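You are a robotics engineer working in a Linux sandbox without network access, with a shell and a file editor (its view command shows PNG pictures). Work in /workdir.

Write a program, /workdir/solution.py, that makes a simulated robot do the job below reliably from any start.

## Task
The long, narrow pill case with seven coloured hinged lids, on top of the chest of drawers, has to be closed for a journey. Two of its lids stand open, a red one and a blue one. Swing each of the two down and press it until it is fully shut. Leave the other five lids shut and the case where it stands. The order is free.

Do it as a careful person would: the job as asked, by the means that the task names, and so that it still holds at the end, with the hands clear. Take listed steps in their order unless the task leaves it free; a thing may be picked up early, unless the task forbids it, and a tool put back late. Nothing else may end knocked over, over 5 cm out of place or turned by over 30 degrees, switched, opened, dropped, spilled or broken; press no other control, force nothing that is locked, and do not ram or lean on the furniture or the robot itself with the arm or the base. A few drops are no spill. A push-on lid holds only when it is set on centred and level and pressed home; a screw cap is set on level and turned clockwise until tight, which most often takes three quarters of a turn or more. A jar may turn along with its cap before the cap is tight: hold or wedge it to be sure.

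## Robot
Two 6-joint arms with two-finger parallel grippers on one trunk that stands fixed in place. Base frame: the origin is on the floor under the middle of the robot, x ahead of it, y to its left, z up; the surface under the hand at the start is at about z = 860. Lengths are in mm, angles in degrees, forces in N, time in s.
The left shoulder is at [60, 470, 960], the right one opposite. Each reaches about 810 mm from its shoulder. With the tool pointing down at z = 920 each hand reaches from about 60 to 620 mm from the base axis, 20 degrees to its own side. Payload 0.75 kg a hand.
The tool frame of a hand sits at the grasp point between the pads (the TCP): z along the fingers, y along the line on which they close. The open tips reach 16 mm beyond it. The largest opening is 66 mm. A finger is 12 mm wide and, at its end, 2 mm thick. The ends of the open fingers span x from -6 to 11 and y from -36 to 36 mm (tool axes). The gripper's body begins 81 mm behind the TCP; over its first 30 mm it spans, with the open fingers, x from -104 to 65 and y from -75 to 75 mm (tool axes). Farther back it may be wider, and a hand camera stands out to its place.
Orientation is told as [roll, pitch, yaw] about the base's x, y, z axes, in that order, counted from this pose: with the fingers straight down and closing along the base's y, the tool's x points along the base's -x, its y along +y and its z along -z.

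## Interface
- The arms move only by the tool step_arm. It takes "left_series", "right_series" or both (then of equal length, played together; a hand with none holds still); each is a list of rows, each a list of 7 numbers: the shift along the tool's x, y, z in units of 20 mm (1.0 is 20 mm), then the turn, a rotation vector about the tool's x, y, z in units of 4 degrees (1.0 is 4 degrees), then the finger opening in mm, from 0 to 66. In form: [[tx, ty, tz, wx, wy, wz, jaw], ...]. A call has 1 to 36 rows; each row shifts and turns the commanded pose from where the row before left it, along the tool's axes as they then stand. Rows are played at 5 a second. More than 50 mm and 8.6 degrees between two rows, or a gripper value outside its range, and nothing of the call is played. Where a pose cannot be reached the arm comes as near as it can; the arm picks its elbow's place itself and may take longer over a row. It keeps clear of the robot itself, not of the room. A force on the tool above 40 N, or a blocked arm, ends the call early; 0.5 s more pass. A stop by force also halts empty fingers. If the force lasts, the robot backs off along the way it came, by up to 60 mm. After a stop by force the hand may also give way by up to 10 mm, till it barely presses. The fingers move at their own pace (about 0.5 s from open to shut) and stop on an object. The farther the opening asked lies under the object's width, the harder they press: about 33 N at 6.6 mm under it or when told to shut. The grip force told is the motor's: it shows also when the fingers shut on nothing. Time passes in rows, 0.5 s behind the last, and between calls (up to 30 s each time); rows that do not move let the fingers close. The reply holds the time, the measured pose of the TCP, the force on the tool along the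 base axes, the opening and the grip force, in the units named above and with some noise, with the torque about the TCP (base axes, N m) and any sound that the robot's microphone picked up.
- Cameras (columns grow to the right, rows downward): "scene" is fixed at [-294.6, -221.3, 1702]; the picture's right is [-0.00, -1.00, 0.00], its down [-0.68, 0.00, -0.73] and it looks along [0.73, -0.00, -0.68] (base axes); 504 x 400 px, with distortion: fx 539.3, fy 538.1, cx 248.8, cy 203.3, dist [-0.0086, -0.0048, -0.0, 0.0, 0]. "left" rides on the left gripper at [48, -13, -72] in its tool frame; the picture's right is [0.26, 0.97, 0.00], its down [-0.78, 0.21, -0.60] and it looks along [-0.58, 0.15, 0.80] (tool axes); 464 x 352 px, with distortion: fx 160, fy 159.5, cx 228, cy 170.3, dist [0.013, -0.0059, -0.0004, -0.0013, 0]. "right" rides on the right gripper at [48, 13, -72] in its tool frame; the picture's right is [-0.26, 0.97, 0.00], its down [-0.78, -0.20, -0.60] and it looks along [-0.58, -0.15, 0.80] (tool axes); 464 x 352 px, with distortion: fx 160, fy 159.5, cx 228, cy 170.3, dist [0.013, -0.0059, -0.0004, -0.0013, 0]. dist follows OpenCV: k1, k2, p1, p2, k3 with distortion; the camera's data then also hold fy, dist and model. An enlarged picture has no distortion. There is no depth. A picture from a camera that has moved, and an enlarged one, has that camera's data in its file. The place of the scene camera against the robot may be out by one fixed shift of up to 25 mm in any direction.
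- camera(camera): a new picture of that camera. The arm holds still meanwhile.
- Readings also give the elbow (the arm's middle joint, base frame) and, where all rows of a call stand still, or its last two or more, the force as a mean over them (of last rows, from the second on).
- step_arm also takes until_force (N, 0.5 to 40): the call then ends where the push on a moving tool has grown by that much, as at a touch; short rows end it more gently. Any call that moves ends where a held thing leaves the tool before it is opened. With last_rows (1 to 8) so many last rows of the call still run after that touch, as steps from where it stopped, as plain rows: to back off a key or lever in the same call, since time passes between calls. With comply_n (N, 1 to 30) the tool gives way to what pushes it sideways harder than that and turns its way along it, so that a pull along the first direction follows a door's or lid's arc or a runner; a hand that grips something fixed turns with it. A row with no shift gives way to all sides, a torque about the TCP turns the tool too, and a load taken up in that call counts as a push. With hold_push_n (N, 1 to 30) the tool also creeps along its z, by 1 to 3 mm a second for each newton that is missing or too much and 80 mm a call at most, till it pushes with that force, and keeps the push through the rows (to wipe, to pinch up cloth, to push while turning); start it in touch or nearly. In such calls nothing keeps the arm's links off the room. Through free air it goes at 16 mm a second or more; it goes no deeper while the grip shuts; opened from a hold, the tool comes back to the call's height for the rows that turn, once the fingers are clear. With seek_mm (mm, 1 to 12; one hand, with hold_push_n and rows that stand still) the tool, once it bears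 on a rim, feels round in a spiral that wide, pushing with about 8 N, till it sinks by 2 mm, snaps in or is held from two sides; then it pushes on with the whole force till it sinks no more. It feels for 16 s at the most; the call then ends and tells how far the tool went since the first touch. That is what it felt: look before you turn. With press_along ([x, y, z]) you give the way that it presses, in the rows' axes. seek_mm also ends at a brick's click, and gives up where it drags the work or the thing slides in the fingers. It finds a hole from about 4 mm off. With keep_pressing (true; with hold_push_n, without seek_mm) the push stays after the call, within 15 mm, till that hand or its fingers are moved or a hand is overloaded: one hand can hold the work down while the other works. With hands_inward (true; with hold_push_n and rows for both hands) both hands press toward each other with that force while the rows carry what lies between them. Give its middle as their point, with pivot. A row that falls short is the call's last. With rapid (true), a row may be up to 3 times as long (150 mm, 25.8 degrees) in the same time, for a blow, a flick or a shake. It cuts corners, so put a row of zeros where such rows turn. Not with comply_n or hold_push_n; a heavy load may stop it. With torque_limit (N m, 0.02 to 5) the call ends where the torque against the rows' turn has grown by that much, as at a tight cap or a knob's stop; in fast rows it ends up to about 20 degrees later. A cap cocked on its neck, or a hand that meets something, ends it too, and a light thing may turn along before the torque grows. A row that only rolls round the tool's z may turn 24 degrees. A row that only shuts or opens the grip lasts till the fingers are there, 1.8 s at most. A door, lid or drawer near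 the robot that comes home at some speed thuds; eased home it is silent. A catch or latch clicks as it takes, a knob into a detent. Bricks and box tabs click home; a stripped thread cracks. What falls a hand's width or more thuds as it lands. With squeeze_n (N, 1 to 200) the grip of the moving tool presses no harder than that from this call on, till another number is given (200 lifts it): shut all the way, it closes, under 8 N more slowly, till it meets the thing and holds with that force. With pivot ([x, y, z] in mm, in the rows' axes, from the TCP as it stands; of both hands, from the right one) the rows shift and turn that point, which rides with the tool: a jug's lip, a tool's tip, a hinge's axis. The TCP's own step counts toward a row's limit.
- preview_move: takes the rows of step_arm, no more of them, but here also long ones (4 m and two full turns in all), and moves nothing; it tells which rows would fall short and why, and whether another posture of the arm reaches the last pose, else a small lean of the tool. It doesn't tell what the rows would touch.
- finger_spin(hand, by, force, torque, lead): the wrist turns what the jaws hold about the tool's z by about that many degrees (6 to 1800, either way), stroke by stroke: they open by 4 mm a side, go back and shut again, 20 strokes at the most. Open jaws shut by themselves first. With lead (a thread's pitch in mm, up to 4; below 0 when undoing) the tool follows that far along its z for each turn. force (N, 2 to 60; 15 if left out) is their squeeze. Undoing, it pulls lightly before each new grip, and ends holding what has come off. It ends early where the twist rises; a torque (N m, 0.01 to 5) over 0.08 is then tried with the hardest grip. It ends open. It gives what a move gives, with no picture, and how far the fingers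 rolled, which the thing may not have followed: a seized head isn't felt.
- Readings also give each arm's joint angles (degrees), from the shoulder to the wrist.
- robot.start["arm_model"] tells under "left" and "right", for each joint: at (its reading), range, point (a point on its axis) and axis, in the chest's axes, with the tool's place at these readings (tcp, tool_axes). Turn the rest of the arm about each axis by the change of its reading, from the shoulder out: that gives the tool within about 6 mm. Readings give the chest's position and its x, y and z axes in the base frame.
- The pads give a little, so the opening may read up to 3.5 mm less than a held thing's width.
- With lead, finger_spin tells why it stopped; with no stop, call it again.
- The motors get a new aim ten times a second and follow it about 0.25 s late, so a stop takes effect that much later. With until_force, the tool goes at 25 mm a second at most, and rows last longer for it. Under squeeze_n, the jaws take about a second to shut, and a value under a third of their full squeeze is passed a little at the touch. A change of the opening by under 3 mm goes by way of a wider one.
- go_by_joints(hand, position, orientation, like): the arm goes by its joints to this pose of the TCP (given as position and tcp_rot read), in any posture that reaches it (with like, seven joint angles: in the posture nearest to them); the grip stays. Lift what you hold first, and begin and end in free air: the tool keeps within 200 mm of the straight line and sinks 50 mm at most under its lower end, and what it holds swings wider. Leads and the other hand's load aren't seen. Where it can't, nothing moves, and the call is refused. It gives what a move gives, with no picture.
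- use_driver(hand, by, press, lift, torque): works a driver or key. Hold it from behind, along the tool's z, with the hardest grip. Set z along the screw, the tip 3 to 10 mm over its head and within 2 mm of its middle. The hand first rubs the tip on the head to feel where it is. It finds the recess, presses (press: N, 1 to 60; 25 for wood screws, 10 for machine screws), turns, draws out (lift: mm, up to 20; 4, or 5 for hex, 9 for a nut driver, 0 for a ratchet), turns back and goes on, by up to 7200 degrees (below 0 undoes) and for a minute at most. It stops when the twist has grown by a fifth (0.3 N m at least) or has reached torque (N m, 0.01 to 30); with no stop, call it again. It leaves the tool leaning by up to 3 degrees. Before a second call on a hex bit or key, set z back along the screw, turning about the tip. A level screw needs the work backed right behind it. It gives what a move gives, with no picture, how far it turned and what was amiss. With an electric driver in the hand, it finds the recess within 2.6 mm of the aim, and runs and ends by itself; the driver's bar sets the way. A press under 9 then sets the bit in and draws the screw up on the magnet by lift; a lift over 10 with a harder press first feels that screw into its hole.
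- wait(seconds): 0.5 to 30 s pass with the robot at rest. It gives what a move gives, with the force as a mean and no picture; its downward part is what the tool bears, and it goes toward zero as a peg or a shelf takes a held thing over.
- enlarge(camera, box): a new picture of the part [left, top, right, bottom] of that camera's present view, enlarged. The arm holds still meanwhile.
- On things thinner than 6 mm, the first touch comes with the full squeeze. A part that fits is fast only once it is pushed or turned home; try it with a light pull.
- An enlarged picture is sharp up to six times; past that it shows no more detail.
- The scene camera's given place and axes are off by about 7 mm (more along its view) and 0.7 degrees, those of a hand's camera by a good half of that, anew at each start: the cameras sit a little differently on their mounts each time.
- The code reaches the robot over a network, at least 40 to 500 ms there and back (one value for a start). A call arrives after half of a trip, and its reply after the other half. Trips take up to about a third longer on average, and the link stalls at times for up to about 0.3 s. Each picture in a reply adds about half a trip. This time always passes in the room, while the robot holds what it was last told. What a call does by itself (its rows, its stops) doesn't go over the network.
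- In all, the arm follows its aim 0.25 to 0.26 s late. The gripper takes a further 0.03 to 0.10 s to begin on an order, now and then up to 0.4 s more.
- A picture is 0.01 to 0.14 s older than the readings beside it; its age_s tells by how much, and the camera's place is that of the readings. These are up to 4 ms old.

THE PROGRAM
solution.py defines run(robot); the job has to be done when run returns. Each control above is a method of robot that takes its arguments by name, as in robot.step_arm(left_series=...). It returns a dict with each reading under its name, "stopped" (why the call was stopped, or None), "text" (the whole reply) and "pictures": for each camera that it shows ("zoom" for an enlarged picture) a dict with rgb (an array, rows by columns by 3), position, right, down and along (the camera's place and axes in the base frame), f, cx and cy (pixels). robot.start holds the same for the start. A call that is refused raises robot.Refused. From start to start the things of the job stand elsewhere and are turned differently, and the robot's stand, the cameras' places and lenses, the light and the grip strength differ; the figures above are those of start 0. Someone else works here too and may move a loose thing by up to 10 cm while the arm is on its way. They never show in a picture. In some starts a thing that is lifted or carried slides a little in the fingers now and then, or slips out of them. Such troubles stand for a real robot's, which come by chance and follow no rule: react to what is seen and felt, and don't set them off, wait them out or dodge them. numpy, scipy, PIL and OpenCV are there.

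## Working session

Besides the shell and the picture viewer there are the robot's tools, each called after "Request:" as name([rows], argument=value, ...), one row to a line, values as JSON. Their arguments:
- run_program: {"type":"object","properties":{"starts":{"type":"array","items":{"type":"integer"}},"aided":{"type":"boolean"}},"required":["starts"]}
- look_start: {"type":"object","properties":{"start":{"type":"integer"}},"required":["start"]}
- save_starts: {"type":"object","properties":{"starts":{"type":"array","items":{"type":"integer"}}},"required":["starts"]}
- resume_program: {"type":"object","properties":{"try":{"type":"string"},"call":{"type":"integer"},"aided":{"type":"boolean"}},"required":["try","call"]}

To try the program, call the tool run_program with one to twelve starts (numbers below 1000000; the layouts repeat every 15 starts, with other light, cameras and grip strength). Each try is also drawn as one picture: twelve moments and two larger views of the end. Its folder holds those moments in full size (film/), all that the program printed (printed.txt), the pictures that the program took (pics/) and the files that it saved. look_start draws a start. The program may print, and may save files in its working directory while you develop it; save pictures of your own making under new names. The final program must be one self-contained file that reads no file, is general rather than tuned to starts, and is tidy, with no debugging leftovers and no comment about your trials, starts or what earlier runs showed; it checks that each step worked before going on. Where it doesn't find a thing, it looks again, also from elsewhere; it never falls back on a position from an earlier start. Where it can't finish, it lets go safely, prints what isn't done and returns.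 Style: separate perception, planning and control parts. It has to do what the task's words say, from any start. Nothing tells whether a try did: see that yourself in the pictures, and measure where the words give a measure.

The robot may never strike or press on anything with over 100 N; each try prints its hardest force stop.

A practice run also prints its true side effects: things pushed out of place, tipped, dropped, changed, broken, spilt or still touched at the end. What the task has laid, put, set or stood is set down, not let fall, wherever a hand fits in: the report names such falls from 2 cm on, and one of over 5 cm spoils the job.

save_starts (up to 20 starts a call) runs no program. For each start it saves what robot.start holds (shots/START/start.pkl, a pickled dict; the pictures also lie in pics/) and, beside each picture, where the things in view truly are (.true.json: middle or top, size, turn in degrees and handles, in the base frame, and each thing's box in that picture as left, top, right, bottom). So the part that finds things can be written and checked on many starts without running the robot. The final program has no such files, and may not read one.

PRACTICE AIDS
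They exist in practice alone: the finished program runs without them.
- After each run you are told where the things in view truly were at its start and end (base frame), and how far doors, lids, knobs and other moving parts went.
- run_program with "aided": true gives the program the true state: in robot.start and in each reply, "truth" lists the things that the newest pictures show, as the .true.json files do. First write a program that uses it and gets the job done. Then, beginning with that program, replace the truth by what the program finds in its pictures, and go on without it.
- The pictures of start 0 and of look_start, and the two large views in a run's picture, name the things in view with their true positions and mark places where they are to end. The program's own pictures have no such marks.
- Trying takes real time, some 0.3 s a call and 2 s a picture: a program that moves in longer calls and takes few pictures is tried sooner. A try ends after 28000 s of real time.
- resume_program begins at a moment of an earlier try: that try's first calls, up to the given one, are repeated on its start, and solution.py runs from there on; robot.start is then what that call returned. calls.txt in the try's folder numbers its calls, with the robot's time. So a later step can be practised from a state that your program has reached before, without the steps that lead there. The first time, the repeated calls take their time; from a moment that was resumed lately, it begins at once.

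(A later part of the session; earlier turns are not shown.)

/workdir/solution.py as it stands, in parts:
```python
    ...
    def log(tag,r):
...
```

```bash
cd /workdir; ls runs/003_start1 runs/003_start1/pics | head -30; grep -v "^cam" runs/003_start1/printed.txt | cut -c1-220 | uniq | head -90
```

```text
runs/003_start1:
calls.txt
film
film.png
log.pkl
pics
printed.txt
solution.py

runs/003_start1/pics:
000_left.json
000_left.png
000_right.json
000_right.png
000_scene.json
000_scene.png
004_right.json
004_right.png
006_right.json
006_right.png
007_zoom.json
007_zoom.png
009_right.json
009_right.png
011_right.json
011_right.png
013_zoom.json
013_zoom.png
015_right.json
015_right.png
go 3.2 pos [331.8, -302.9, 1054.5] cmd [ 331.9 -302.8 1054.6] [-0.4, 0.5, 0.1] F [2.4, 0.6, 1.4] None []
      [('Monday lid', 110.0, [397.0, -132.0, 904.0], None), ('Friday lid', 110.0, [494.0, -170.0, 904.0], None), ('pill box', None, [459.0, -188.0, 871.0], -22.0)]
time: 3.2
left_position: [304.2, 298.8, 1145.2]
left_tcp_rot: [-0.5, 0.3, -0.1]
left_wrist_force: [11.2, -9.6, 8.5]
left_ft_torque: [-0.2, -0.41, 0.07]
left_gripper_width: 65.9
left_grip_force: 0.0
left_joint angles: [34.6, -9.6, 0.0, 84.3, 0.6, 105.3, 34.7]
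left_elbow: [67.3, 464.5, 1264.8]
right_position: [331.8, -302.9, 1054.5]
right_tcp_rot: [-0.4, 0.5, 0.1]
right_wrist_force: [2.4, 0.6, 1.4]
right_ft_torque: [-0.01, 0.12, 0.0]
right_gripper_width: 66.0
right_grip_force: 0.0
right_joint angles: [31.6, -7.2, 0.0, 99.3, -0.1, 88.6, 31.5]
right_elbow: [78.9, -460.5, 1267.8]
left joints allow a turn about the tool's z of: [210.0, -140.0]
chest position: [-0.2, -0.1, 959.8]
chest axes: [[1.0, 0.0, 0.0], [0.0, 1.0, 0.0], [0.0, 0.0, 1.0]]
go 5.2 pos [399.1, -189.9, 1070.7] cmd [ 399. -188. 1071.] [-0.1, -0.1, -21.9] F [-14.1, -13.4, -10.4] None []
      [('Monday lid', 110.0, [397.0, -132.0, 904.0], None), ('Friday lid', 110.0, [494.0, -170.0, 904.0], None), ('pill box', None, [459.0, -188.0, 871.0], -22.0)]
go 6.5 pos [398.9, -189.3, 1071.2] cmd [ 399. -188. 1071.] [0.0, 0.0, -22.0] F [-6.5, -4.6, -3.3] None []
      [('Monday lid', 110.0, [397.0, -132.0, 904.0], None), ('Friday lid', 110.0, [494.0, -170.0, 904.0], None), ('pill box', None, [459.0, -188.0, 871.0], -22.0)]
enl ['stopped', 'text', '2.01 times; it has an f, cx and cy of its own', 'truth', 'pictures'] 2.01 times; it has an f, cx and cy of its own
      [('Monday lid', 110.0, [397.0, -132.0, 904.0], None), ('Friday lid', 110.0, [494.0, -170.0, 904.0], None), ('pill box', None, [459.0, -188.0, 871.0], -22.0)]
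{'position': array([ 360. , -158.7, 1142.7]), 'right': array([0.6, 0.8, 0. ]), 'down': array([ 0.6, -0.5,  0.6]), 'along': array([ 0.5, -0.4, -0.8]), 'f': 321.8, 'cx': 231.2, 'cy': 261.6, 'age_s': 0.13} (354, 464, 3)
go 8.3 pos [406.0, -111.3, 980.0] cmd [ 407.1 -107.5  979. ] [-0.3, 0.1, -22.0] F [-15.1, -15.4, -4.8] None []
      [('Monday lid', 110.0, [397.0, -132.0, 904.0], None), ('Friday lid', 110.0, [494.0, -170.0, 904.0], None), ('pill box', None, [459.0, -188.0, 871.0], -22.0)]
go 10.1 pos [408.4, -106.6, 937.5] cmd [ 407.1 -107.5  932. ] [0.4, -0.2, -22.1] F [3.8, 2.5, 6.5] None []
      [('Monday lid', 110.0, [397.0, -132.0, 904.0], None), ('Friday lid', 110.0, [494.0, -170.0, 904.0], None), ('pill box', None, [459.0, -188.0, 871.0], -22.0)]
15,33 12.0 pos [398.7, -124.0, 919.7] cmd [ 399.6 -126.1  932. ] [-1.5, 0.5, -22.1] F [15.2, 17.4, 0.7] None []
      [('Monday lid', 96.0, [395.0, -137.0, 905.0], None), ('Friday lid', 110.0, [494.0, -170.0, 904.0], None), ('pill box', None, [459.0, -188.0, 871.0], -22.0)]
      [('Monday lid', 95.9, [395.0, -137.0, 905.0], None), ('Friday lid', 110.0, [494.0, -170.0, 904.0], None), ('pill box', None, [459.0, -188.0, 871.0], -22.0)]
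0,33 13.3 pos [393.7, -138.0, 920.5] cmd [ 394. -140.  932.] [-1.5, 0.5, -22.1] F [14.3, 15.3, 1.0] None []
      [('Monday lid', 77.2, [393.0, -144.0, 905.0], None), ('Friday lid', 110.0, [494.0, -170.0, 904.0], None), ('pill box', None, [459.0, -188.0, 871.0], -22.0)]
      [('Monday lid', 76.6, [393.0, -144.0, 905.0], None), ('Friday lid', 110.0, [494.0, -170.0, 904.0], None), ('pill box', None, [459.0, -188.0, 871.0], -22.0)]
-15,30 14.8 pos [388.7, -152.1, 917.7] cmd [ 388.4 -153.9  929. ] [-1.4, 0.5, -22.1] F [13.8, 14.2, 1.1] None []
      [('Monday lid', 49.1, [389.0, -153.0, 900.0], None), ('Friday lid', 110.0, [494.0, -171.0, 904.0], None), ('pill box', None, [459.0, -188.0, 871.0], -21.0)]
      [('Monday lid', 48.6, [389.0, -153.0, 900.0], None), ('Friday lid', 110.0, [494.0, -171.0, 904.0], None), ('pill box', None, [459.0, -188.0, 871.0], -21.0)]
-27,20 16.3 pos [384.2, -164.1, 908.4] cmd [ 383.9 -165.   919. ] [-1.4, 0.5, -22.0] F [13.0, 14.5, -0.8] None []
      [('Monday lid', 15.0, [386.0, -160.0, 890.0], None), ('Friday lid', 110.0, [494.0, -171.0, 904.0], None), ('pill box', None, [459.0, -188.0, 871.0], -21.0)]
      [('Monday lid', 14.3, [386.0, -160.0, 889.0], None), ('Friday lid', 110.0, [494.0, -171.0, 904.0], None), ('pill box', None, [459.0, -188.0, 871.0], -21.0)]
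-32,10 17.6 pos [381.8, -167.7, 901.4] cmd [ 382.  -169.7  909. ] [-1.1, 0.4, -22.0] F [13.3, 13.7, 0.2] None []
      [('Monday lid', -0.0, [386.0, -161.0, 884.0], None), ('Friday lid', 110.0, [494.0, -171.0, 904.0], None), ('pill box', None, [459.0, -189.0, 871.0], -21.0)]
-32,3 18.7 pos [381.7, -167.9, 901.2] cmd [ 382.  -169.7  902. ] [-0.4, 0.1, -21.9] F [8.6, 11.6, 6.5] None []
      [('Monday lid', -0.0, [386.0, -161.0, 884.0], None), ('Friday lid', 110.0, [494.0, -171.0, 904.0], None), ('pill box', None, [459.0, -189.0, 871.0], -21.0)]
-32,-3 19.9 pos [382.0, -167.8, 901.1] cmd [ 382.  -169.7  896. ] [0.1, -0.1, -21.9] F [6.2, 6.6, 12.1] None []
      [('Monday lid', -0.0, [386.0, -161.0, 884.0], None), ('Friday lid', 110.0, [494.0, -171.0, 904.0], None), ('pill box', None, [459.0, -188.0, 871.0], -21.0)]
-32,-8 20.8 pos [382.3, -167.5, 901.0] cmd [ 382.  -169.7  891. ] [0.6, -0.3, -21.9] F [3.1, 4.6, 19.2] None []
      [('Monday lid', -0.0, [386.0, -161.0, 884.0], None), ('Friday lid', 110.0, [494.0, -170.0, 904.0], None), ('pill box', None, [459.0, -188.0, 871.0], -21.0)]
-32,-13 21.7 pos [382.5, -167.3, 901.1] cmd [ 382.  -169.7  886. ] [1.0, -0.5, -22.0] F [0.9, 2.9, 22.2] None []
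      [('Monday lid', -0.0, [387.0, -160.0, 884.0], None), ('Friday lid', 110.0, [495.0, -170.0, 904.0], None), ('pill box', None, [460.0, -188.0, 871.0], -21.0)]
go 23.3 pos [381.3, -170.5, 963.0] cmd [ 382.  -169.7  979. ] [-1.7, 0.7, -22.1] F [-1.3, -0.5, -8.2] None []
      [('Monday lid', -0.0, [387.0, -160.0, 884.0], None), ('Friday lid', 110.1, [495.0, -170.0, 904.0], None), ('pill box', None, [460.0, -188.0, 871.0], -21.0)]
go 25.0 pos [502.0, -146.6, 978.5] cmd [ 504.1 -145.5  979. ] [-0.1, 0.0, -22.0] F [-23.5, -16.0, -7.8] None []
      [('Monday lid', -0.0, [387.0, -160.0, 884.0], None), ('Friday lid', 110.1, [495.0, -170.0, 904.0], None), ('pill box', None, [460.0, -188.0, 871.0], -21.0)]
go 26.8 pos [505.0, -144.9, 933.4] cmd [ 504.1 -145.5  932. ] [0.0, 0.0, -22.0] F [8.5, 7.8, 6.7] None []
      [('Monday lid', -0.0, [387.0, -160.0, 884.0], None), ('Friday lid', 110.1, [495.0, -170.0, 904.0], None), ('pill box', None, [460.0, -188.0, 871.0], -21.0)]
15,33 28.6 pos [496.4, -162.7, 915.5] cmd [ 496.6 -164.1  932. ] [-1.6, 1.0, -22.1] F [24.0, 17.6, 1.0] None []
      [('Monday lid', -0.0, [387.0, -160.0, 884.0], None), ('Friday lid', 92.2, [492.0, -176.0, 905.0], None), ('pill box', None, [460.0, -188.0, 871.0], -21.0)]
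      [('Monday lid', -0.0, [387.0, -160.0, 884.0], None), ('Friday lid', 92.1, [492.0, -176.0, 905.0], None), ('pill box', None, [460.0, -188.0, 871.0], -21.0)]
0,33 29.9 pos [491.1, -175.8, 915.7] cmd [ 491. -178.  932.] [-1.5, 1.0, -22.0] F [23.0, 16.1, 1.2] None []
      [('Monday lid', -0.0, [387.0, -160.0, 884.0], None), ('Friday lid', 74.8, [490.0, -182.0, 905.0], None), ('pill box', None, [460.0, -188.0, 871.0], -21.0)]
      [('Monday lid', -0.0, [387.0, -160.0, 884.0], None), ('Friday lid', 74.7, [490.0, -183.0, 905.0], None), ('pill box', None, [460.0, -188.0, 871.0], -21.0)]
-15,30 31.4 pos [484.3, -190.6, 913.6] cmd [ 485.4 -191.9  929. ] [-1.5, 0.9, -22.1] F [20.6, 14.3, 1.3] None []
      [('Monday lid', -0.0, [387.0, -161.0, 884.0], None), ('Friday lid', 39.9, [486.0, -194.0, 898.0], None), ('pill box', None, [460.0, -188.0, 871.0], -22.0)]
      [('Monday lid', -0.0, [387.0, -161.0, 884.0], None), ('Friday lid', 39.4, [486.0, -194.0, 898.0], None), ('pill box', None, [460.0, -188.0, 871.0], -22.0)]
-27,20 32.9 pos [480.2, -201.5, 904.5] cmd [ 480.9 -203.   919. ] [-1.4, 1.0, -22.0] F [19.8, 14.9, -0.4] None []
      [('Monday lid', -0.0, [387.0, -161.0, 884.0], None), ('Friday lid', 7.4, [483.0, -199.0, 887.0], None), ('pill box', None, [460.0, -189.0, 871.0], -22.0)]
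-32,10 34.3 pos [478.4, -204.3, 901.2] cmd [ 479.  -207.7  909. ] [-0.6, 0.5, -21.9] F [17.4, 13.3, 4.2] None []
      [('Monday lid', -0.0, [387.0, -161.0, 884.0], None), ('Friday lid', -0.0, [483.0, -200.0, 884.0], None), ('pill box', None, [459.0, -189.0, 871.0], -22.0)]
-32,3 35.4 pos [478.5, -204.4, 901.1] cmd [ 479.  -207.7  902. ] [-0.2, 0.3, -21.9] F [12.5, 9.7, 8.7] None []
      [('Monday lid', -0.0, [387.0, -161.0, 884.0], None), ('Friday lid', -0.0, [483.0, -200.0, 884.0], None), ('pill box', None, [460.0, -189.0, 871.0], -22.0)]
-32,-3 36.5 pos [478.5, -204.4, 901.0] cmd [ 479.  -207.7  896. ] [0.3, -0.1, -21.9] F [9.4, 10.0, 12.9] None []
      [('Monday lid', -0.0, [387.0, -161.0, 884.0], None), ('Friday lid', -0.0, [483.0, -200.0, 884.0], None), ('pill box', None, [460.0, -189.0, 871.0], -22.0)]
-32,-8 37.4 pos [478.7, -204.3, 901.0] cmd [ 479.  -207.7  891. ] [0.6, -0.3, -21.9] F [7.5, 6.5, 15.7] None []
      [('Monday lid', -0.0, [387.0, -161.0, 884.0], None), ('Friday lid', -0.0, [484.0, -199.0, 884.0], None), ('pill box', None, [460.0, -189.0, 871.0], -22.0)]
-32,-13 38.4 pos [479.0, -204.3, 900.8] cmd [ 479.  -207.7  886. ] [0.9, -0.4, -21.9] F [4.6, 4.4, 19.9] None []
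      [('Monday lid', -0.0, [387.0, -161.0, 884.0], None), ('Friday lid', -0.0, [484.0, -199.0, 884.0], None), ('pill box', None, [460.0, -189.0, 871.0], -22.0)]
go 40.0 pos [477.3, -208.0, 959.7] cmd [ 479.  -207.7  979. ] [-1.6, 1.3, -22.1] F [-1.4, -1.0, -8.3] None []
      [('Monday lid', -0.0, [388.0, -161.0, 884.0], None), ('Friday lid', -0.0, [484.0, -199.0, 884.0], None), ('pill box', None, [460.0, -189.0, 871.0], -22.0)]
```

View /workdir/runs/003_start1/film.png

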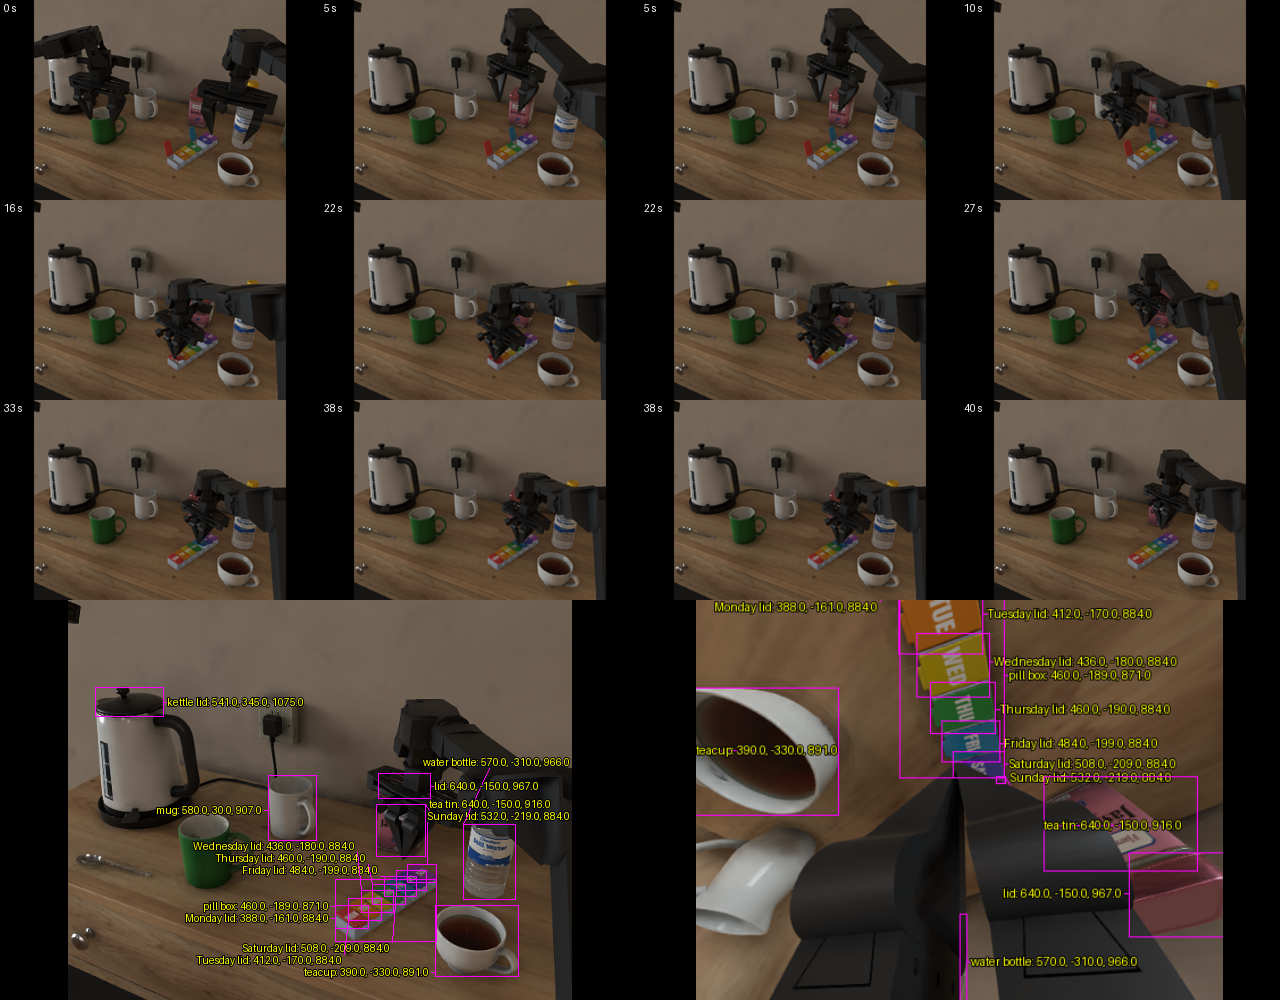

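```bash
cd /workdir; python3 - <<'E'
import pickle,numpy as np,cv2
L=pickle.load(open('runs/003_start1/log.pkl','rb'))
keys=set()
for t,r in L:
    keys|=set(r)
    for line in r['text'].split('\n'):
        if not line.startswith(('left','right','time','chest')) and line!='taken': print(t,line)
print(keys)
for t,r in L[:30]:
    if 'right_position' in r: print(t,r['right_joint angles'])
ims=[r['pictures'][k]['rgb'][:352,:464,::-1] for t,r in L for k in r.get('pictures',{}) if k!='scene']
ims=[i for i in ims if i.shape[:2]==(352,464)]
sel=[ims[i] for i in (0,1,2,3,4,6,8,10,14,15,16,17)]
cv2.imwrite('pics/m0.png',np.vstack([np.hstack(sel[i*4:i*4+4]) for i in range(3)]))
E
```

```text
enl 2.01 times; it has an f, cx and cy of its own
cam 1.97 times; it has an f, cx and cy of its own
-32,10 heard: click
cam 1.97 times; it has an f, cx and cy of its own
cam 1.97 times; it has an f, cx and cy of its own
-32,10 heard: click
cam 1.97 times; it has an f, cx and cy of its own
{'truth', 'chest position', 'taken', "left joints allow a turn about the tool's z of", 'time', 'left_elbow', '1.97 times; it has an f, cx and cy of its own', 'right_joint angles', 'left_tcp_rot', 'right_tcp_rot', 'heard', 'right_mean force', 'left_position', 'left_joint angles', '2.01 times; it has an f, cx and cy of its own', 'left_grip_force', 'right_ft_torque', "right joints allow a turn about the tool's z of", 'chest axes', 'right_elbow', 'text', 'right_wrist_force', 'right_grip_force', 'left_gripper_width', 'right_position', 'pictures', 'left_wrist_force', 'right_gripper_width', 'left_mean force', 'stopped', 'left_ft_torque'}
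go [31.6, -7.2, 0.0, 99.3, -0.1, 88.6, 31.5]
go [39.6, 16.6, 0.0, 65.8, -0.1, 97.7, 61.4]
go [39.6, 16.6, 0.0, 65.7, 0.0, 97.7, 61.6]
go [46.0, 29.5, 0.0, 62.8, 0.0, 88.0, 68.0]
go [46.2, 31.1, 0.0, 68.2, 0.0, 80.3, 68.3]
15,33 [45.7, 29.4, 0.0, 74.7, -0.1, 77.6, 67.7]
0,33 [44.9, 26.6, 0.0, 79.2, -0.1, 75.8, 66.9]
-15,30 [44.1, 24.1, 0.0, 83.8, -0.1, 73.6, 66.1]
-27,20 [43.4, 22.6, 0.0, 88.1, -0.1, 70.8, 65.4]
-32,10 [43.3, 22.1, 0.0, 90.3, -0.1, 68.8, 65.2]
-32,3 [43.2, 21.6, 0.0, 91.1, 0.0, 67.6, 65.2]
-32,-3 [43.2, 21.4, 0.0, 91.5, 0.0, 67.0, 65.1]
-32,-8 [43.2, 21.1, 0.0, 91.9, 0.0, 66.3, 65.1]
-32,-13 [43.2, 20.9, 0.0, 92.3, 0.0, 65.7, 65.1]
```

View /workdir/pics/m0.png

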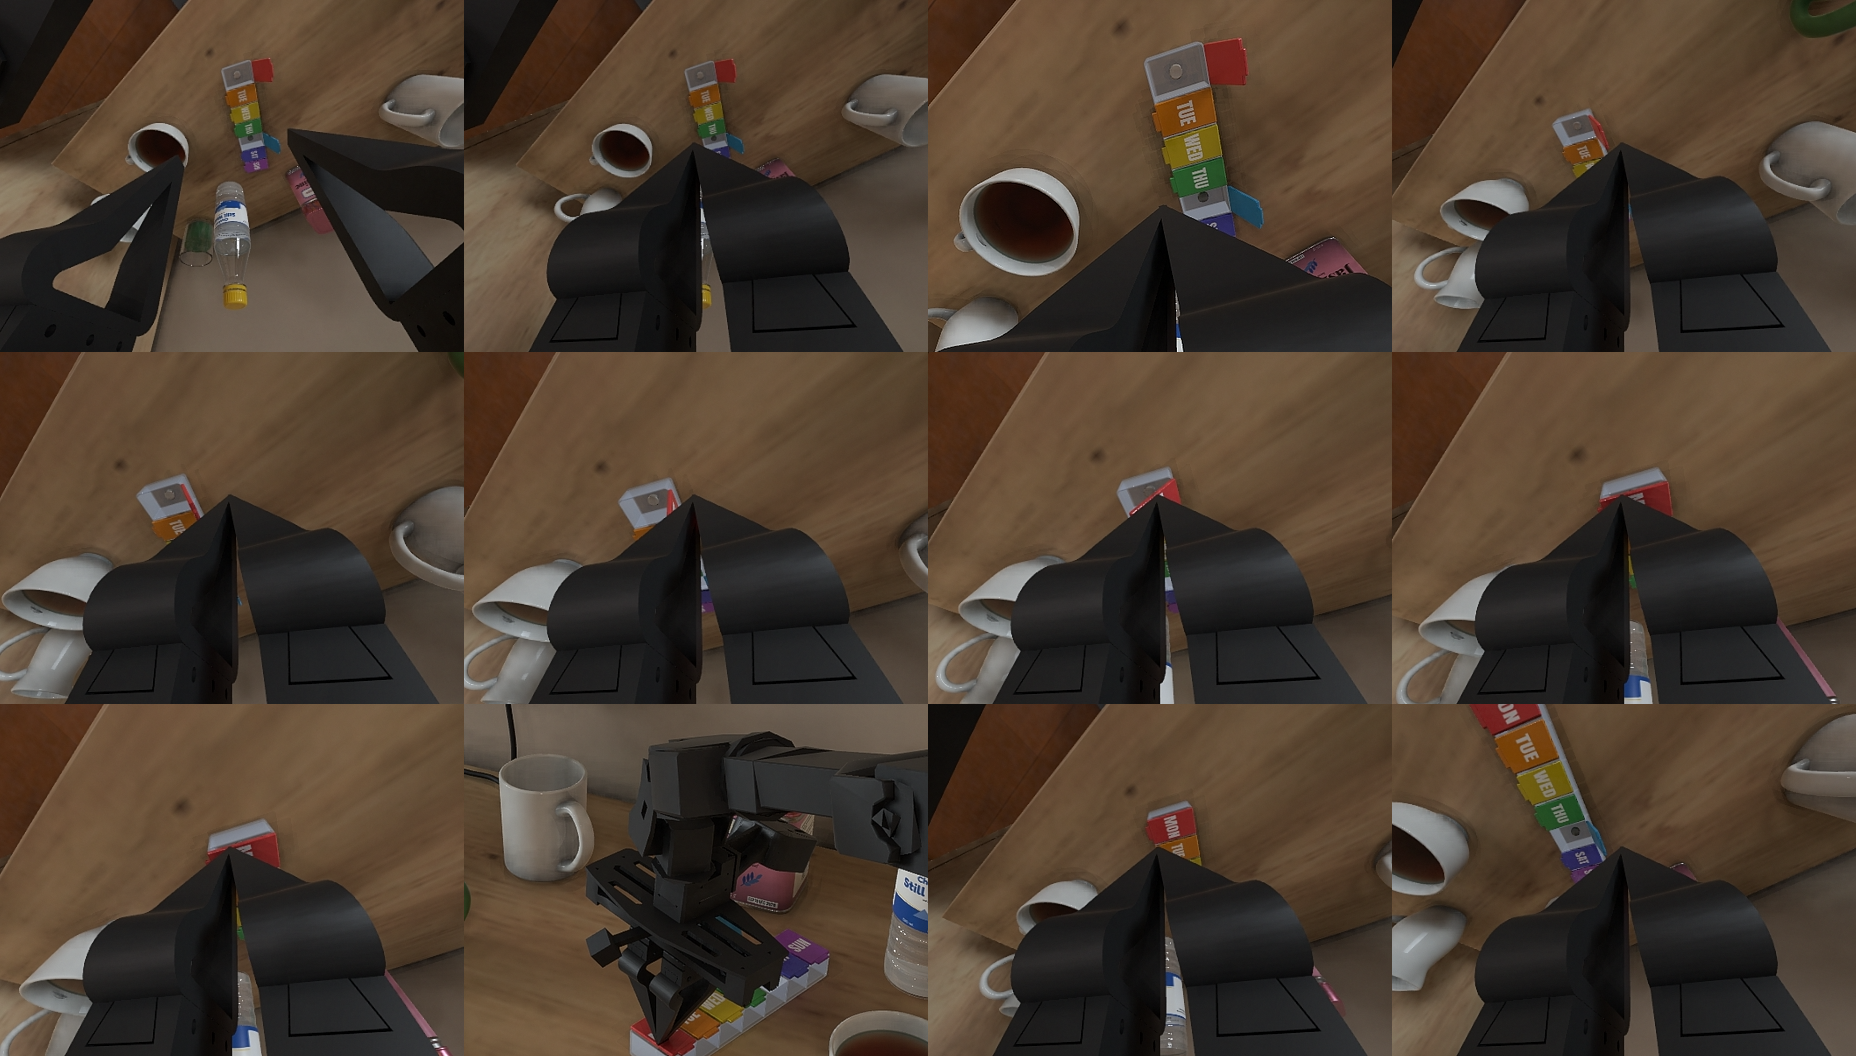

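```bash
cd /workdir; cat > /tmp/a.py <<'E'
import pickle,numpy as np,cv2,json
def proj(p,X):
    d=X-p['position']; z=d@p['along']
    return np.stack([p['cx']+p['f']*(d@p['right'])/z,p['cy']+p['f']*(d@p['down'])/z],-1)
out=[]
for s,c in [(2,'scene'),(4,'scene'),(11,'scene'),(12,'scene'),(7,'right'),(9,'right'),(10,'right'),(5,'right')]:
    d=pickle.load(open(f'shots/{s}/start.pkl','rb')); p=d['pictures'][c]
    rgb=cv2.GaussianBlur(p['rgb'].astype(np.float32),(0,0),0.8)+4
    g=np.stack(np.meshgrid(np.arange(330,600,5.),np.arange(-250,50,5.),[860.]),-1).reshape(-1,3)
    uv=proj(p,g).astype(int); ok=(uv[:,0]>=0)&(uv[:,1]>=0)&(uv[:,0]<rgb.shape[1])&(uv[:,1]<rgb.shape[0]); uv=uv[ok]
    L=np.log(rgb); a=L[...,0]-L[...,1]; b=L[...,1]-L[...,2]; v=L[...,1]
    sa,sb,sv=[x[uv[:,1],uv[:,0]] for x in(a,b,v)]
    m=(sa>.12)&(sb>.12)&(sv>np.log(35))
    a0,b0,v0=np.median(sa[m]),np.median(sb[m]),np.median(sv[m])
    print(s,c,a0,b0,np.exp(v0))
    vis=np.stack([128+(b-b0)*500,128+(v-v0)*0,128+(a-a0)*500],-1).clip(0,255).astype(np.uint8)
    wood=(np.abs(a-a0)<.08)&(np.abs(b-b0)<.10)&(v-v0>-.9)
    im=(p['rgb'][:,:,::-1]*1.4).clip(0,255).astype(np.uint8)
    o=im.copy(); o[wood]=(o[wood]*.4+np.array([0,150,0])).astype(np.uint8)
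    out.append(np.vstack([cv2.resize(x,(440,340)) for x in(vis,o)]))
cv2.imwrite('pics/m0.png',np.vstack([np.hstack(out[:4]),np.hstack(out[4:])]))
E
python3 /tmp/a.py
```

```text
2 scene 0.35294962 0.52622247 76.40744
4 scene 0.29004765 0.37367678 66.96705
11 scene 0.30984402 0.4107318 115.377625
12 scene 0.31320524 0.4704795 98.01146
7 right 0.2712996 0.43669033 86.05508
9 right 0.27568746 0.3584292 107.61081
10 right 0.27120972 0.4271512 92.39968
5 right 0.30035353 0.42480278 87.97466
```

View /workdir/pics/m0.png

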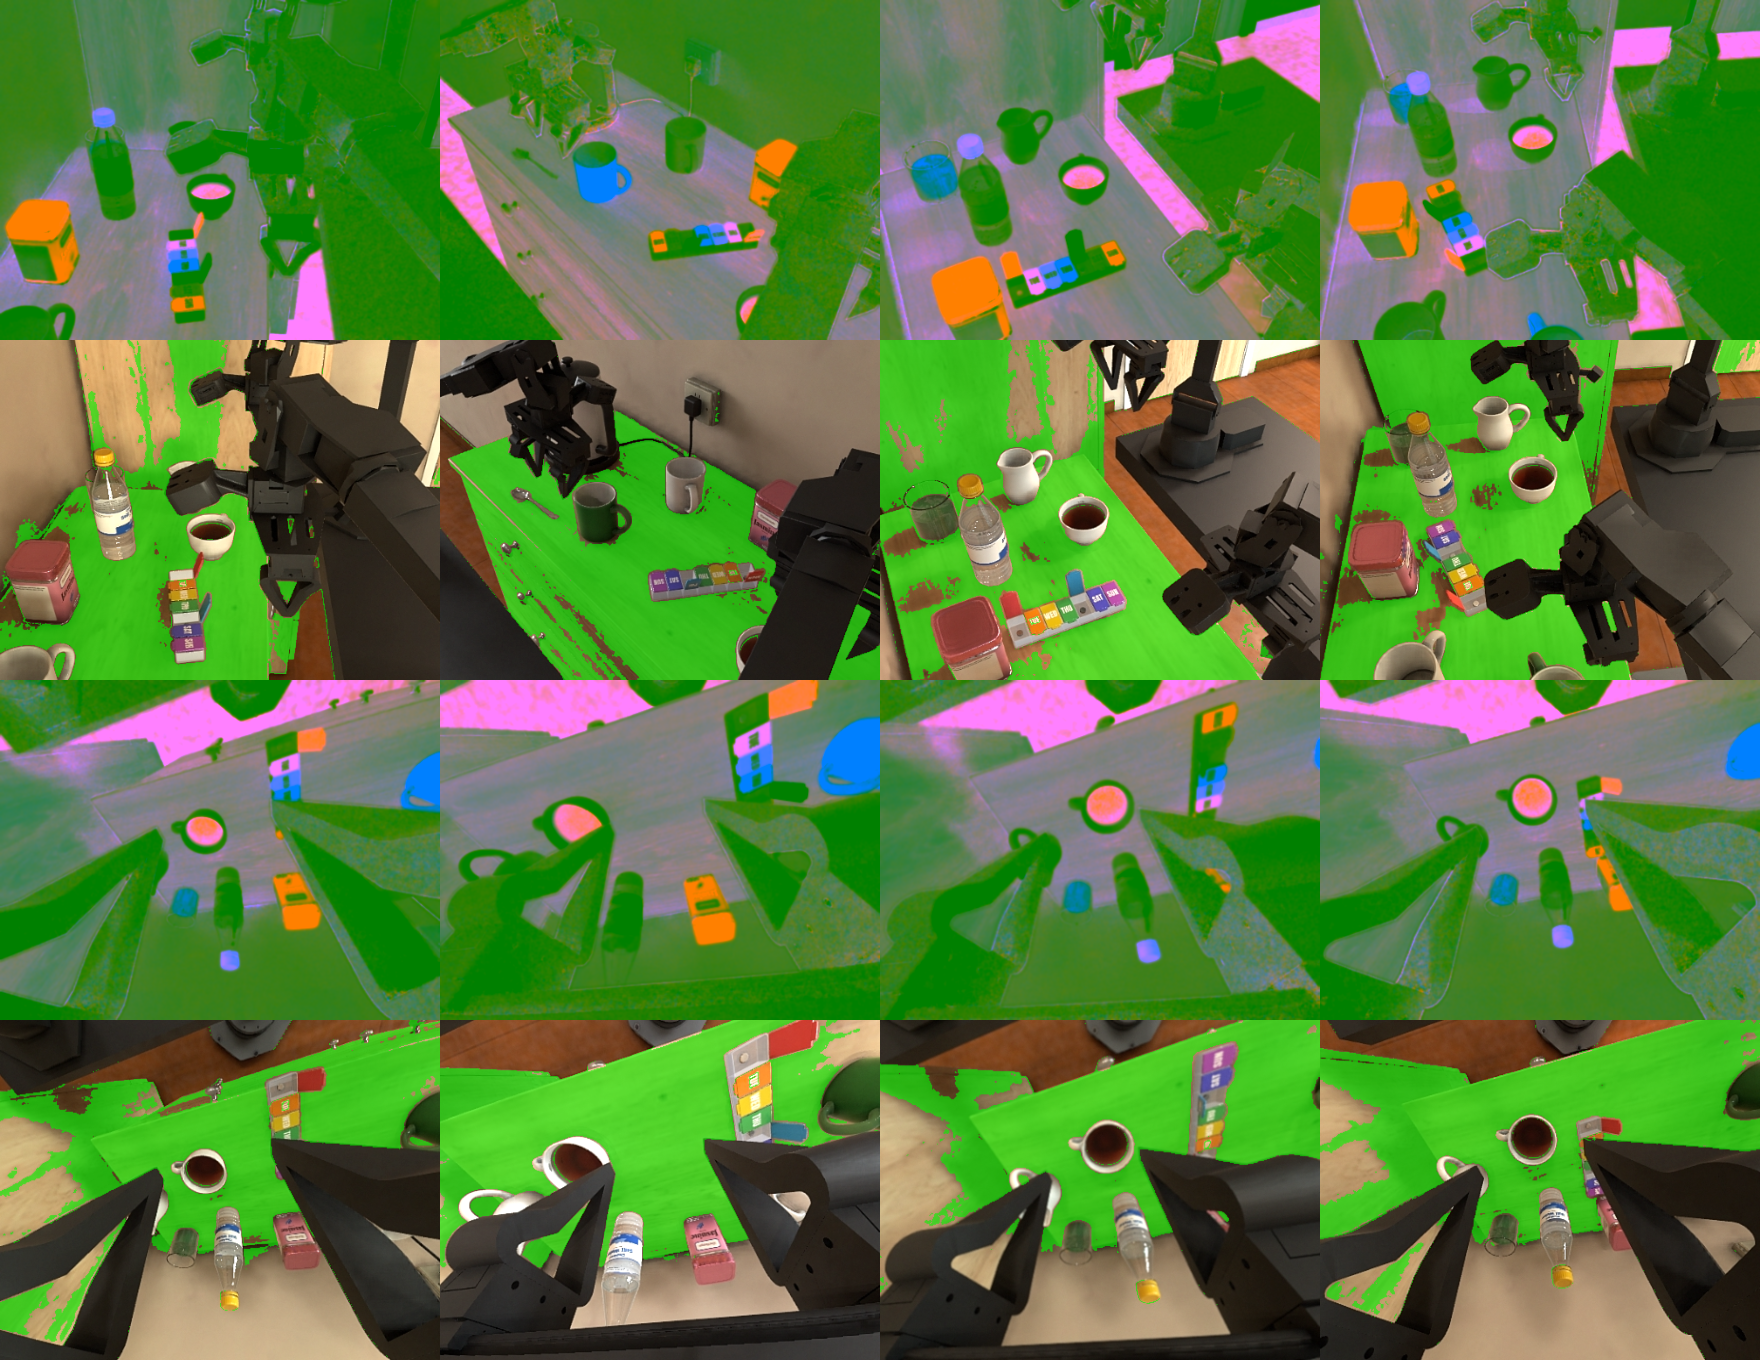

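```bash
mkdir -p /workdir/dev; cd /workdir; cat > dev/exp_base.py <<'E'
import numpy as np, pickle, time
from scipy.spatial.transform import Rotation as Rot
R0=np.diag([-1.,1,-1])
np.set_printoptions(precision=1,suppress=True)
def pose(r,h):
    return np.array(r[h+'_position'],float), Rot.from_euler('xyz',r[h+'_tcp_rot'],degrees=True).as_matrix()@R0
def rpy(r,p,y): return Rot.from_euler('xyz',[r,p,y],degrees=True).as_matrix()@R0
def aim(d,yaw):
    d=np.array(d,float); d/=np.linalg.norm(d)
    ax=np.cross([0,0,-1.],d); s=np.linalg.norm(ax)
    T=Rot.from_rotvec(ax/max(s,1e-9)*np.arctan2(s,-d[2])).as_matrix()
    return T@rpy(0,0,yaw)
def rows_to(p,R,p1,R1,jaw,step=25,ang=6):
    rv=Rot.from_matrix(R.T@R1).as_rotvec()
    n=int(max(1,np.ceil(np.linalg.norm(p1-p)/step),np.ceil(np.degrees(np.linalg.norm(rv))/ang)))
    rows=[]
    for i in range(n):
        Ri=R@Rot.from_rotvec(rv*i/n).as_matrix()
        rows.append(list(Ri.T@(p1-p)/n/20)+list(np.degrees(rv)/n/4)+[jaw])
    return rows
class X:
    def __init__(s,robot):
        s.robot=robot; s.st=robot.start; s.L=[('start',s.st,None)]
        s.cmd={h:pose(s.st,h) for h in('left','right')}
        t=s.st.get('truth',[]); s.T={x['name']:x for x in (t['things'] if isinstance(t,dict) else t)}
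    def go(s,h,p,R,jaw=66,step=30,tag='go',hold=0,**k):
        p=np.array(p,float)
        rows=rows_to(*s.cmd[h],p,R,jaw,step)+[[0]*6+[jaw]]*hold
        while rows:
            r=s.robot.step_arm(**{h+'_series':rows[:36]},**k); rows=rows[36:]
        s.cmd[h]=(p,R); s.L.append((tag,r,(h,p,R)))
        q,Q=pose(r,h)
        print(tag,h,p,q-p,np.degrees(Rot.from_matrix(Q@R.T).as_rotvec()),r['stopped'],r.get('heard',''))
        return r
    def cam(s,c,tag='cam'):
        r=s.robot.camera(camera=c); s.L.append((tag,r,c)); return r['pictures'][c]
    def zoom(s,c,pic,pts,tag='zoom',pad=12):
        d=np.array(pts)-pic['position']; z=d@pic['along']
        u=pic['cx']+pic['f']*(d@pic['right'])/z; v=pic['cy']+pic['f']*(d@pic['down'])/z
        H,W=pic['rgb'].shape[:2]
        box=[int(max(0,u.min()-pad)),int(max(0,v.min()-pad)),int(min(W,u.max()+pad)),int(min(H,v.max()+pad))]
        if box[2]-box[0]<10 or box[3]-box[1]<10: return
        r=s.robot.enlarge(camera=c,box=box); s.L.append((tag,r,c)); return r['pictures']['zoom']
    def save(s): pickle.dump(s.L,open('log.pkl','wb'))
E
cat dev/exp_base.py > solution.py; cat >> solution.py <<'E'
def run(robot):
    x=X(robot)
    sc=x.st['pictures']['scene']
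    p,R=x.cmd['right']
    x.go('right',[p[0],p[1],1150],R)
    # hand shape: tool axis across the scene camera's view
    c=np.array([480,-330,1330.])
    v=c-sc['position']; v/=np.linalg.norm(v)
    d=np.array([0.6,0.1,0.6]); d-=v*(d@v); d/=np.linalg.norm(d)
    x.go('right',[450,-350,1200],aim([1,0.1,-0.5],0))
    for yaw,jaw in[(0,66),(0,0),(90,0),(45,0),(-90,0)]:
        R=aim(d,0)@Rot.from_euler('z',yaw,degrees=True).as_matrix()
        x.go('right',c+d*100,R,jaw,hold=4)
        x.zoom('scene',sc,[c+d*100+np.array(o) for o in[(0,0,15),(0,130,0),(0,-130,0)]]+[c-d*150],tag=f'hand{yaw}_{jaw}',pad=10)
    x.go('right',[450,-350,1200],aim([1,0.1,-0.5],0))
    x.go('right',[380,-200,1150],R0)
    # lag of the joints
    rng=np.random.default_rng(0)
    for base,R in[([400,-170,1020],R0),([480,-120,1030],aim([.3,.25,-1],20))]:
        p=np.array(base,float); x.go('right',p,R,0)
        for k in range(14):
            d=rng.normal(size=3); d/=np.linalg.norm(d)
            if (p+d*30-base)@d>45: d=-d
            for i in range(4):
                p=p+d*8; x.go('right',p,R,0,step=8,tag='lag')
    x.save()
E
```

```text
(no output)
```

Request:
run_program(starts=[0], aided=true)

```text
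start 0: the program ran to its end; ended at 157 s after 128 calls; force stops 0; side effects: none; picture: runs/004_start0/film.png
truly, at the start (base frame, mm): Monday lid middle [422.0, -130.0, 904.0], turned to 110.0 degrees (shut 0.0, open 125.0); Friday lid middle [488.0, -211.0, 904.0], turned to 110.0 degrees (shut 0.0, open 125.0); teacup middle [440.0, -380.0, 891.0], turned -110.0 degrees; milk jug middle [490.0, -530.0, 910.0], turned -170.0 degrees; lid middle [620.0, -360.0, 1070.0], turned -90.0 degrees; Sunday lid middle [498.0, -270.0, 884.0], turned to -0.0 degrees (shut 0.0, open 125.0); water bottle middle [620.0, -360.0, 966.0], turned -90.0 degrees; Saturday lid middle [481.0, -250.0, 884.0], turned to -0.0 degrees (shut 0.0, open 125.0); Thursday lid middle [448.0, -210.0, 884.0], turned to -0.0 degrees (shut 0.0, open 125.0); pill box middle [449.0, -209.0, 871.0], turned -51.0 degrees; Wednesday lid middle [432.0, -190.0, 884.0], turned to -0.0 degrees (shut 0.0, open 125.0); Tuesday lid middle [415.0, -169.0, 884.0], turned to -0.0 degrees (shut 0.0, open 125.0); kettle lid middle [590.0, 294.0, 1075.0], turned to -0.0 degrees (shut 0.0, open 82.0); jar candle middle [680.0, -510.0, 905.0], turned -100.0 degrees; Monday tablet middle [399.0, -149.0, 866.0], turned -42.0 degrees; kettle middle [589.0, 266.0, 974.0], turned -90.0 degrees
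truly, at the end (base frame, mm): Monday lid middle [422.0, -130.0, 904.0], turned to 110.0 degrees (shut 0.0, open 125.0); Friday lid middle [488.0, -211.0, 904.0], turned to 110.0 degrees (shut 0.0, open 125.0); lid middle [620.0, -360.0, 1070.0], turned -90.0 degrees; kettle lid middle [590.0, 294.0, 1075.0], turned to -0.0 degrees (shut 0.0, open 82.0); kettle middle [589.0, 266.0, 974.0], turned -90.0 degrees; kettle base middle [590.0, 298.0, 871.0], turned -90.0 degrees; kettle switch middle [493.0, 243.0, 898.0], turned to 0.0 degrees (shut 0.0, open 14.0); milk jug middle [490.0, -530.0, 910.0], turned -170.0 degrees; teaspoon middle [400.0, 200.0, 867.0], turned 100.0 degrees; water bottle middle [620.0, -360.0, 966.0], turned -90.0 degrees; teacup middle [440.0, -380.0, 891.0], turned -110.0 degrees; Sunday lid middle [498.0, -270.0, 884.0], turned to -0.0 degrees (shut 0.0, open 125.0)
truly, parts that move: Monday lid turns from 0 (shut) to 125 (open) degrees: 110 at the start, 110 to 110 on the way, 110 at the end; Friday lid turns from 0 (shut) to 125 (open) degrees: 110 at the start, 110 to 110 on the way, 110 at the end; Sunday lid turns from 0 (shut) to 125 (open) degrees: -0 at the start, -0 to -0 on the way, -0 at the end; Saturday lid turns from 0 (shut) to 125 (open) degrees: -0 at the start, -0 to -0 on the way, -0 at the end; Thursday lid turns from 0 (shut) to 125 (open) degrees: -0 at the start, -0 to -0 on the way, -0 at the end; Wednesday lid turns from 0 (shut) to 125 (open) degrees: -0 at the start, -0 to -0 on the way, -0 at the end; Tuesday lid turns from 0 (shut) to 125 (open) degrees: -0 at the start, -0 to -0 on the way, -0 at the end; kettle lid turns from 0 (shut) to 82 (open) degrees: -0 at the start, -0 to -0 on the way, -0 at the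 end
51.4] [-108.   -37.6    1.7] None 
lag right [ 499.8 -120.3 1021.4] [ -18.6 -355.2  257.5] [-108.   -37.6    1.7] None 
lag right [ 493.7 -116.2 1018.2] [ -10.4 -364.5  256.5] [-108.   -37.6    1.7] None 
lag right [ 487.6 -112.1 1015.1] [  -3.  -373.7  251.1] [-108.2  -37.3    2.3] None 
lag right [ 481.5 -108.1 1011.9] [   1.6 -383.3  250.2] [-108.2  -37.3    2.5] None 
lag right [ 475.4 -104.  1008.7] [   5.  -395.1  248.8] [-108.2  -37.2    2.3] None 
lag right [ 481.3  -99.1 1011. ] [  -0.9 -400.1  246.6] [-108.   -37.7    2. ] None 
lag right [ 487.1  -94.2 1013.4] [  -1.7 -403.1  241.6] [-108.   -37.6    1.9] None 
lag right [ 493.   -89.3 1015.7] [  -1.1 -405.   236. ] [-108.   -37.6    1.9] None 
lag right [ 498.9  -84.4 1018.1] [  -0.5 -406.1  229.5] [-108.   -37.6    2. ] None 
lag right [ 491.2  -84.3 1020.4] [   5.9 -405.3  223. ] [-108.   -37.6    2. ] None 
lag right [ 483.6  -84.1 1022.8] [   8.9 -405.7  212.7] [-108.2  -37.1    2.7] None 
lag right [ 476.   -83.9 1025.2] [   9.  -407.7  207.9] [-108.2  -37.1    2.7] None 
lag right [ 468.3  -83.7 1027.6] [   9.1 -409.2  202.1] [-108.1  -37.3    2.7] None 
lag right [ 472.   -86.  1034.3] [   2.2 -400.2  196.4] [-108.4  -37.4    2.6] None 
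lag right [ 475.7  -88.3 1041. ] [  -3.8 -391.4  193.2] [-108.2  -37.7    2.2] None 
lag right [ 479.4  -90.6 1047.7] [  -9.4 -381.8  189.4] [-108.1  -38.1    1.7] None 
lag right [ 483.1  -92.8 1054.4] [ -13.6 -371.6  183. ] [-108.2  -38.     1.8] None 
lag right [ 477.1  -95.9 1058.7] [ -10.5 -364.1  177. ] [-108.2  -38.     1.9] None 
lag right [ 471.   -98.9 1063. ] [  -9.4 -357.6  167.6] [-108.5  -37.6    2.5] None 
lag right [ 465.  -101.9 1067.3] [ -11.5 -353.1  162.6] [-108.4  -37.6    2.3] None 
lag right [ 459.  -104.9 1071.5] [ -12.9 -348.3  157.1] [-108.4  -37.7    2.4] None 
lag right [ 458.8 -112.9 1070.8] [ -16.9 -339.   162.5] [-108.7  -37.4    2.8] None 
lag right [ 458.6 -120.9 1070. ] [ -20.2 -329.3  168.4] [-108.9  -37.2    3.2] None 
lag right [ 458.4 -128.8 1069.3] [ -23.4 -320.   177.1] [-108.9  -37.3    3.2] None 
lag right [ 458.2 -136.8 1068.5] [ -26.4 -310.1  184.4] [-108.9  -37.3    3.2] None 
lag right [ 454.3 -139.1 1061.9] [ -26.3 -312.7  198. ] [-108.7  -37.5    2.6] None 
lag right [ 450.5 -141.4 1055.3] [ -24.2 -317.9  209.6] [-108.4  -37.6    2.2] None 
lag right [ 446.6 -143.7 1048.7] [ -22.7 -322.8  220.9] [-108.2  -37.7    2. ] None 
lag right [ 442.8 -146.  1042. ] [ -20.9 -327.6  231.3] [-108.2  -37.7    2. ] None
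```

```bash
cd /workdir; head -16 runs/004_start0/printed.txt; python3 - <<'E'
import pickle,numpy as np,cv2
L=pickle.load(open('runs/004_start0/log.pkl','rb'))
for t,r,c in L[1:18]:
    if 'right_position' in r:
        print(t,r['time'],r['right_joint angles'],[l for l in r['text'].split('\n') if not l.startswith(('left_','right_','time','chest'))])
ims=[cv2.resize(r['pictures']['zoom']['rgb'][:,:,::-1],(504,400)) for t,r,c in L if t.startswith('hand')]
print([r['pictures']['zoom']['rgb'].shape for t,r,c in L if t.startswith('hand')])
ims.append(ims[0]*0)
cv2.imwrite('pics/m0.png',np.vstack([np.hstack(ims[i*3:i*3+3]) for i in range(2)]))
E
```

```text
go right [ 364.9 -453.9 1150. ] [-1.9  0.  -1. ] [ 0.  -0.4  0. ] None 
go right [ 450. -350. 1200.] [ 2.7  0.5 -4.1] [-0.3  1.  -0.6] None 
go right [ 524.6 -313.6 1418. ] [ -40.3  -15.4 -110.6] [-17.6  41.6  -8.7] None 
go right [ 524.6 -313.6 1418. ] [ -40.1  -15.4 -109.2] [-17.3  41.5  -8.5] None 
go right [ 524.6 -313.6 1418. ] [ -40.1  -15.  -109.7] [-81.1  11.7 -64.5] None 
go right [ 524.6 -313.6 1418. ] [ -40.   -15.6 -108.2] [-80.7  11.7 -64.7] None 
go right [ 524.6 -313.6 1418. ] [ -40.5  -13.7 -106.9] [-80.4  11.5 -64.4] None 
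go right [ 450. -350. 1200.] [-144.2  -50.7   62.7] [-96.3   5.5 -56.5] None 
go right [ 380. -200. 1150.] [ -74.2 -200.8  112.4] [-108.4  -38.6    1.9] None 
go right [ 400. -170. 1020.] [ -16.3 -335.6  267.2] [-108.4  -36.9    3.4] None 
lag right [ 401.5 -171.6 1027.7] [ -20.1 -329.8  260.8] [-108.4  -37.5    3. ] None 
lag right [ 403.  -173.2 1035.4] [ -25.9 -321.8  254.5] [-108.3  -38.     2.4] None 
lag right [ 404.5 -174.8 1043.1] [ -31.6 -313.5  247.8] [-108.2  -38.3    1.8] None 
lag right [ 406.  -176.3 1050.8] [ -35.  -304.3  239.7] [-108.2  -38.3    1.9] None 
lag right [ 404.8 -169.8 1046.4] [ -32.3 -315.2  243.6] [-108.   -38.5    1. ] None 
lag right [ 403.5 -163.3 1041.9] [ -28.5 -327.4  244.7] [-108.   -38.6    0.9] None 
go 1.3 [3.0, -8.3, 0.0, 82.2, 0.0, 106.2, 2.9] ["right joints allow a turn about the tool's z of: [170.0, -170.0]"]
go 4.3 [25.9, -22.3, 0.0, 106.9, -30.4, 38.5, 40.1] ["right joints allow a turn about the tool's z of: [130.0, -210.0]"]
go 7.0 [21.2, -19.4, 0.0, 111.7, -161.5, 20.0, 175.5] ['right hand out of reach, approached as far as the arm can: row 9 (row 9: joint 6 at its end (1 is at the shoulder); short by 14.0 mm and 6.0 degrees)', "right joints allow a turn about the tool's z of: [0.0, -350.0]"]
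go 9.7 [21.1, -19.3, 0.0, 111.6, -161.8, 20.0, 176.1] ["right joints allow a turn about the tool's z of: [0.0, -350.0]"]
go 11.3 [21.7, -19.3, 0.0, 111.5, -158.3, 20.0, 175.2] ['right hand out of reach, approached as far as the arm can: row 1 (row 1: joint 6 at its end (1 is at the shoulder); short by 2.0 mm and 3.0 degrees)', "right joints allow a turn about the tool's z of: [0.0, -350.0]"]
go 15.0 [21.7, -19.3, 0.0, 111.3, -157.9, 20.2, 129.9] ["right joints allow a turn about the tool's z of: [40.0, -300.0]"]
go 21.6 [21.8, -19.2, 0.0, 111.2, -158.7, 20.4, -4.2] ["right joints allow a turn about the tool's z of: [180.0, -170.0]"]
go 26.3 [52.8, -8.9, 0.0, 116.0, -109.1, 125.4, 21.4] ['right hand out of reach, approached as far as the arm can: row 17 (row 17: joint 5 at its end (1 is at the shoulder); short by 11.0 mm and 5.0 degrees)', "right joints allow a turn about the tool's z of: [150.0, -190.0]"]
go 27.3 [52.8, -8.9, 0.0, 116.0, -109.0, 125.4, 21.8] ['right hand out of reach, approached as far as the arm can: row 1 (row 1: joint 5 at its end (1 is at the shoulder); short by 15.0 mm and 6.0 degrees)', "right joints allow a turn about the tool's z of: [150.0, -190.0]"]
go 29.1 [27.4, -11.9, 0.0, 113.8, -113.1, 100.3, 24.6] ["right joints allow a turn about the tool's z of: [150.0, -200.0]"]
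lag 30.3 [28.4, -12.0, 0.0, 113.6, -113.1, 101.1, 24.6] ["right joints allow a turn about the tool's z of: [150.0, -200.0]"]
lag 31.5 [29.8, -12.0, 0.0, 113.4, -113.1, 102.6, 24.4] ["right joints allow a turn about the tool's z of: [150.0, -200.0]"]
[(396, 504, 3), (396, 504, 3), (396, 504, 3), (396, 504, 3), (396, 504, 3)]
```

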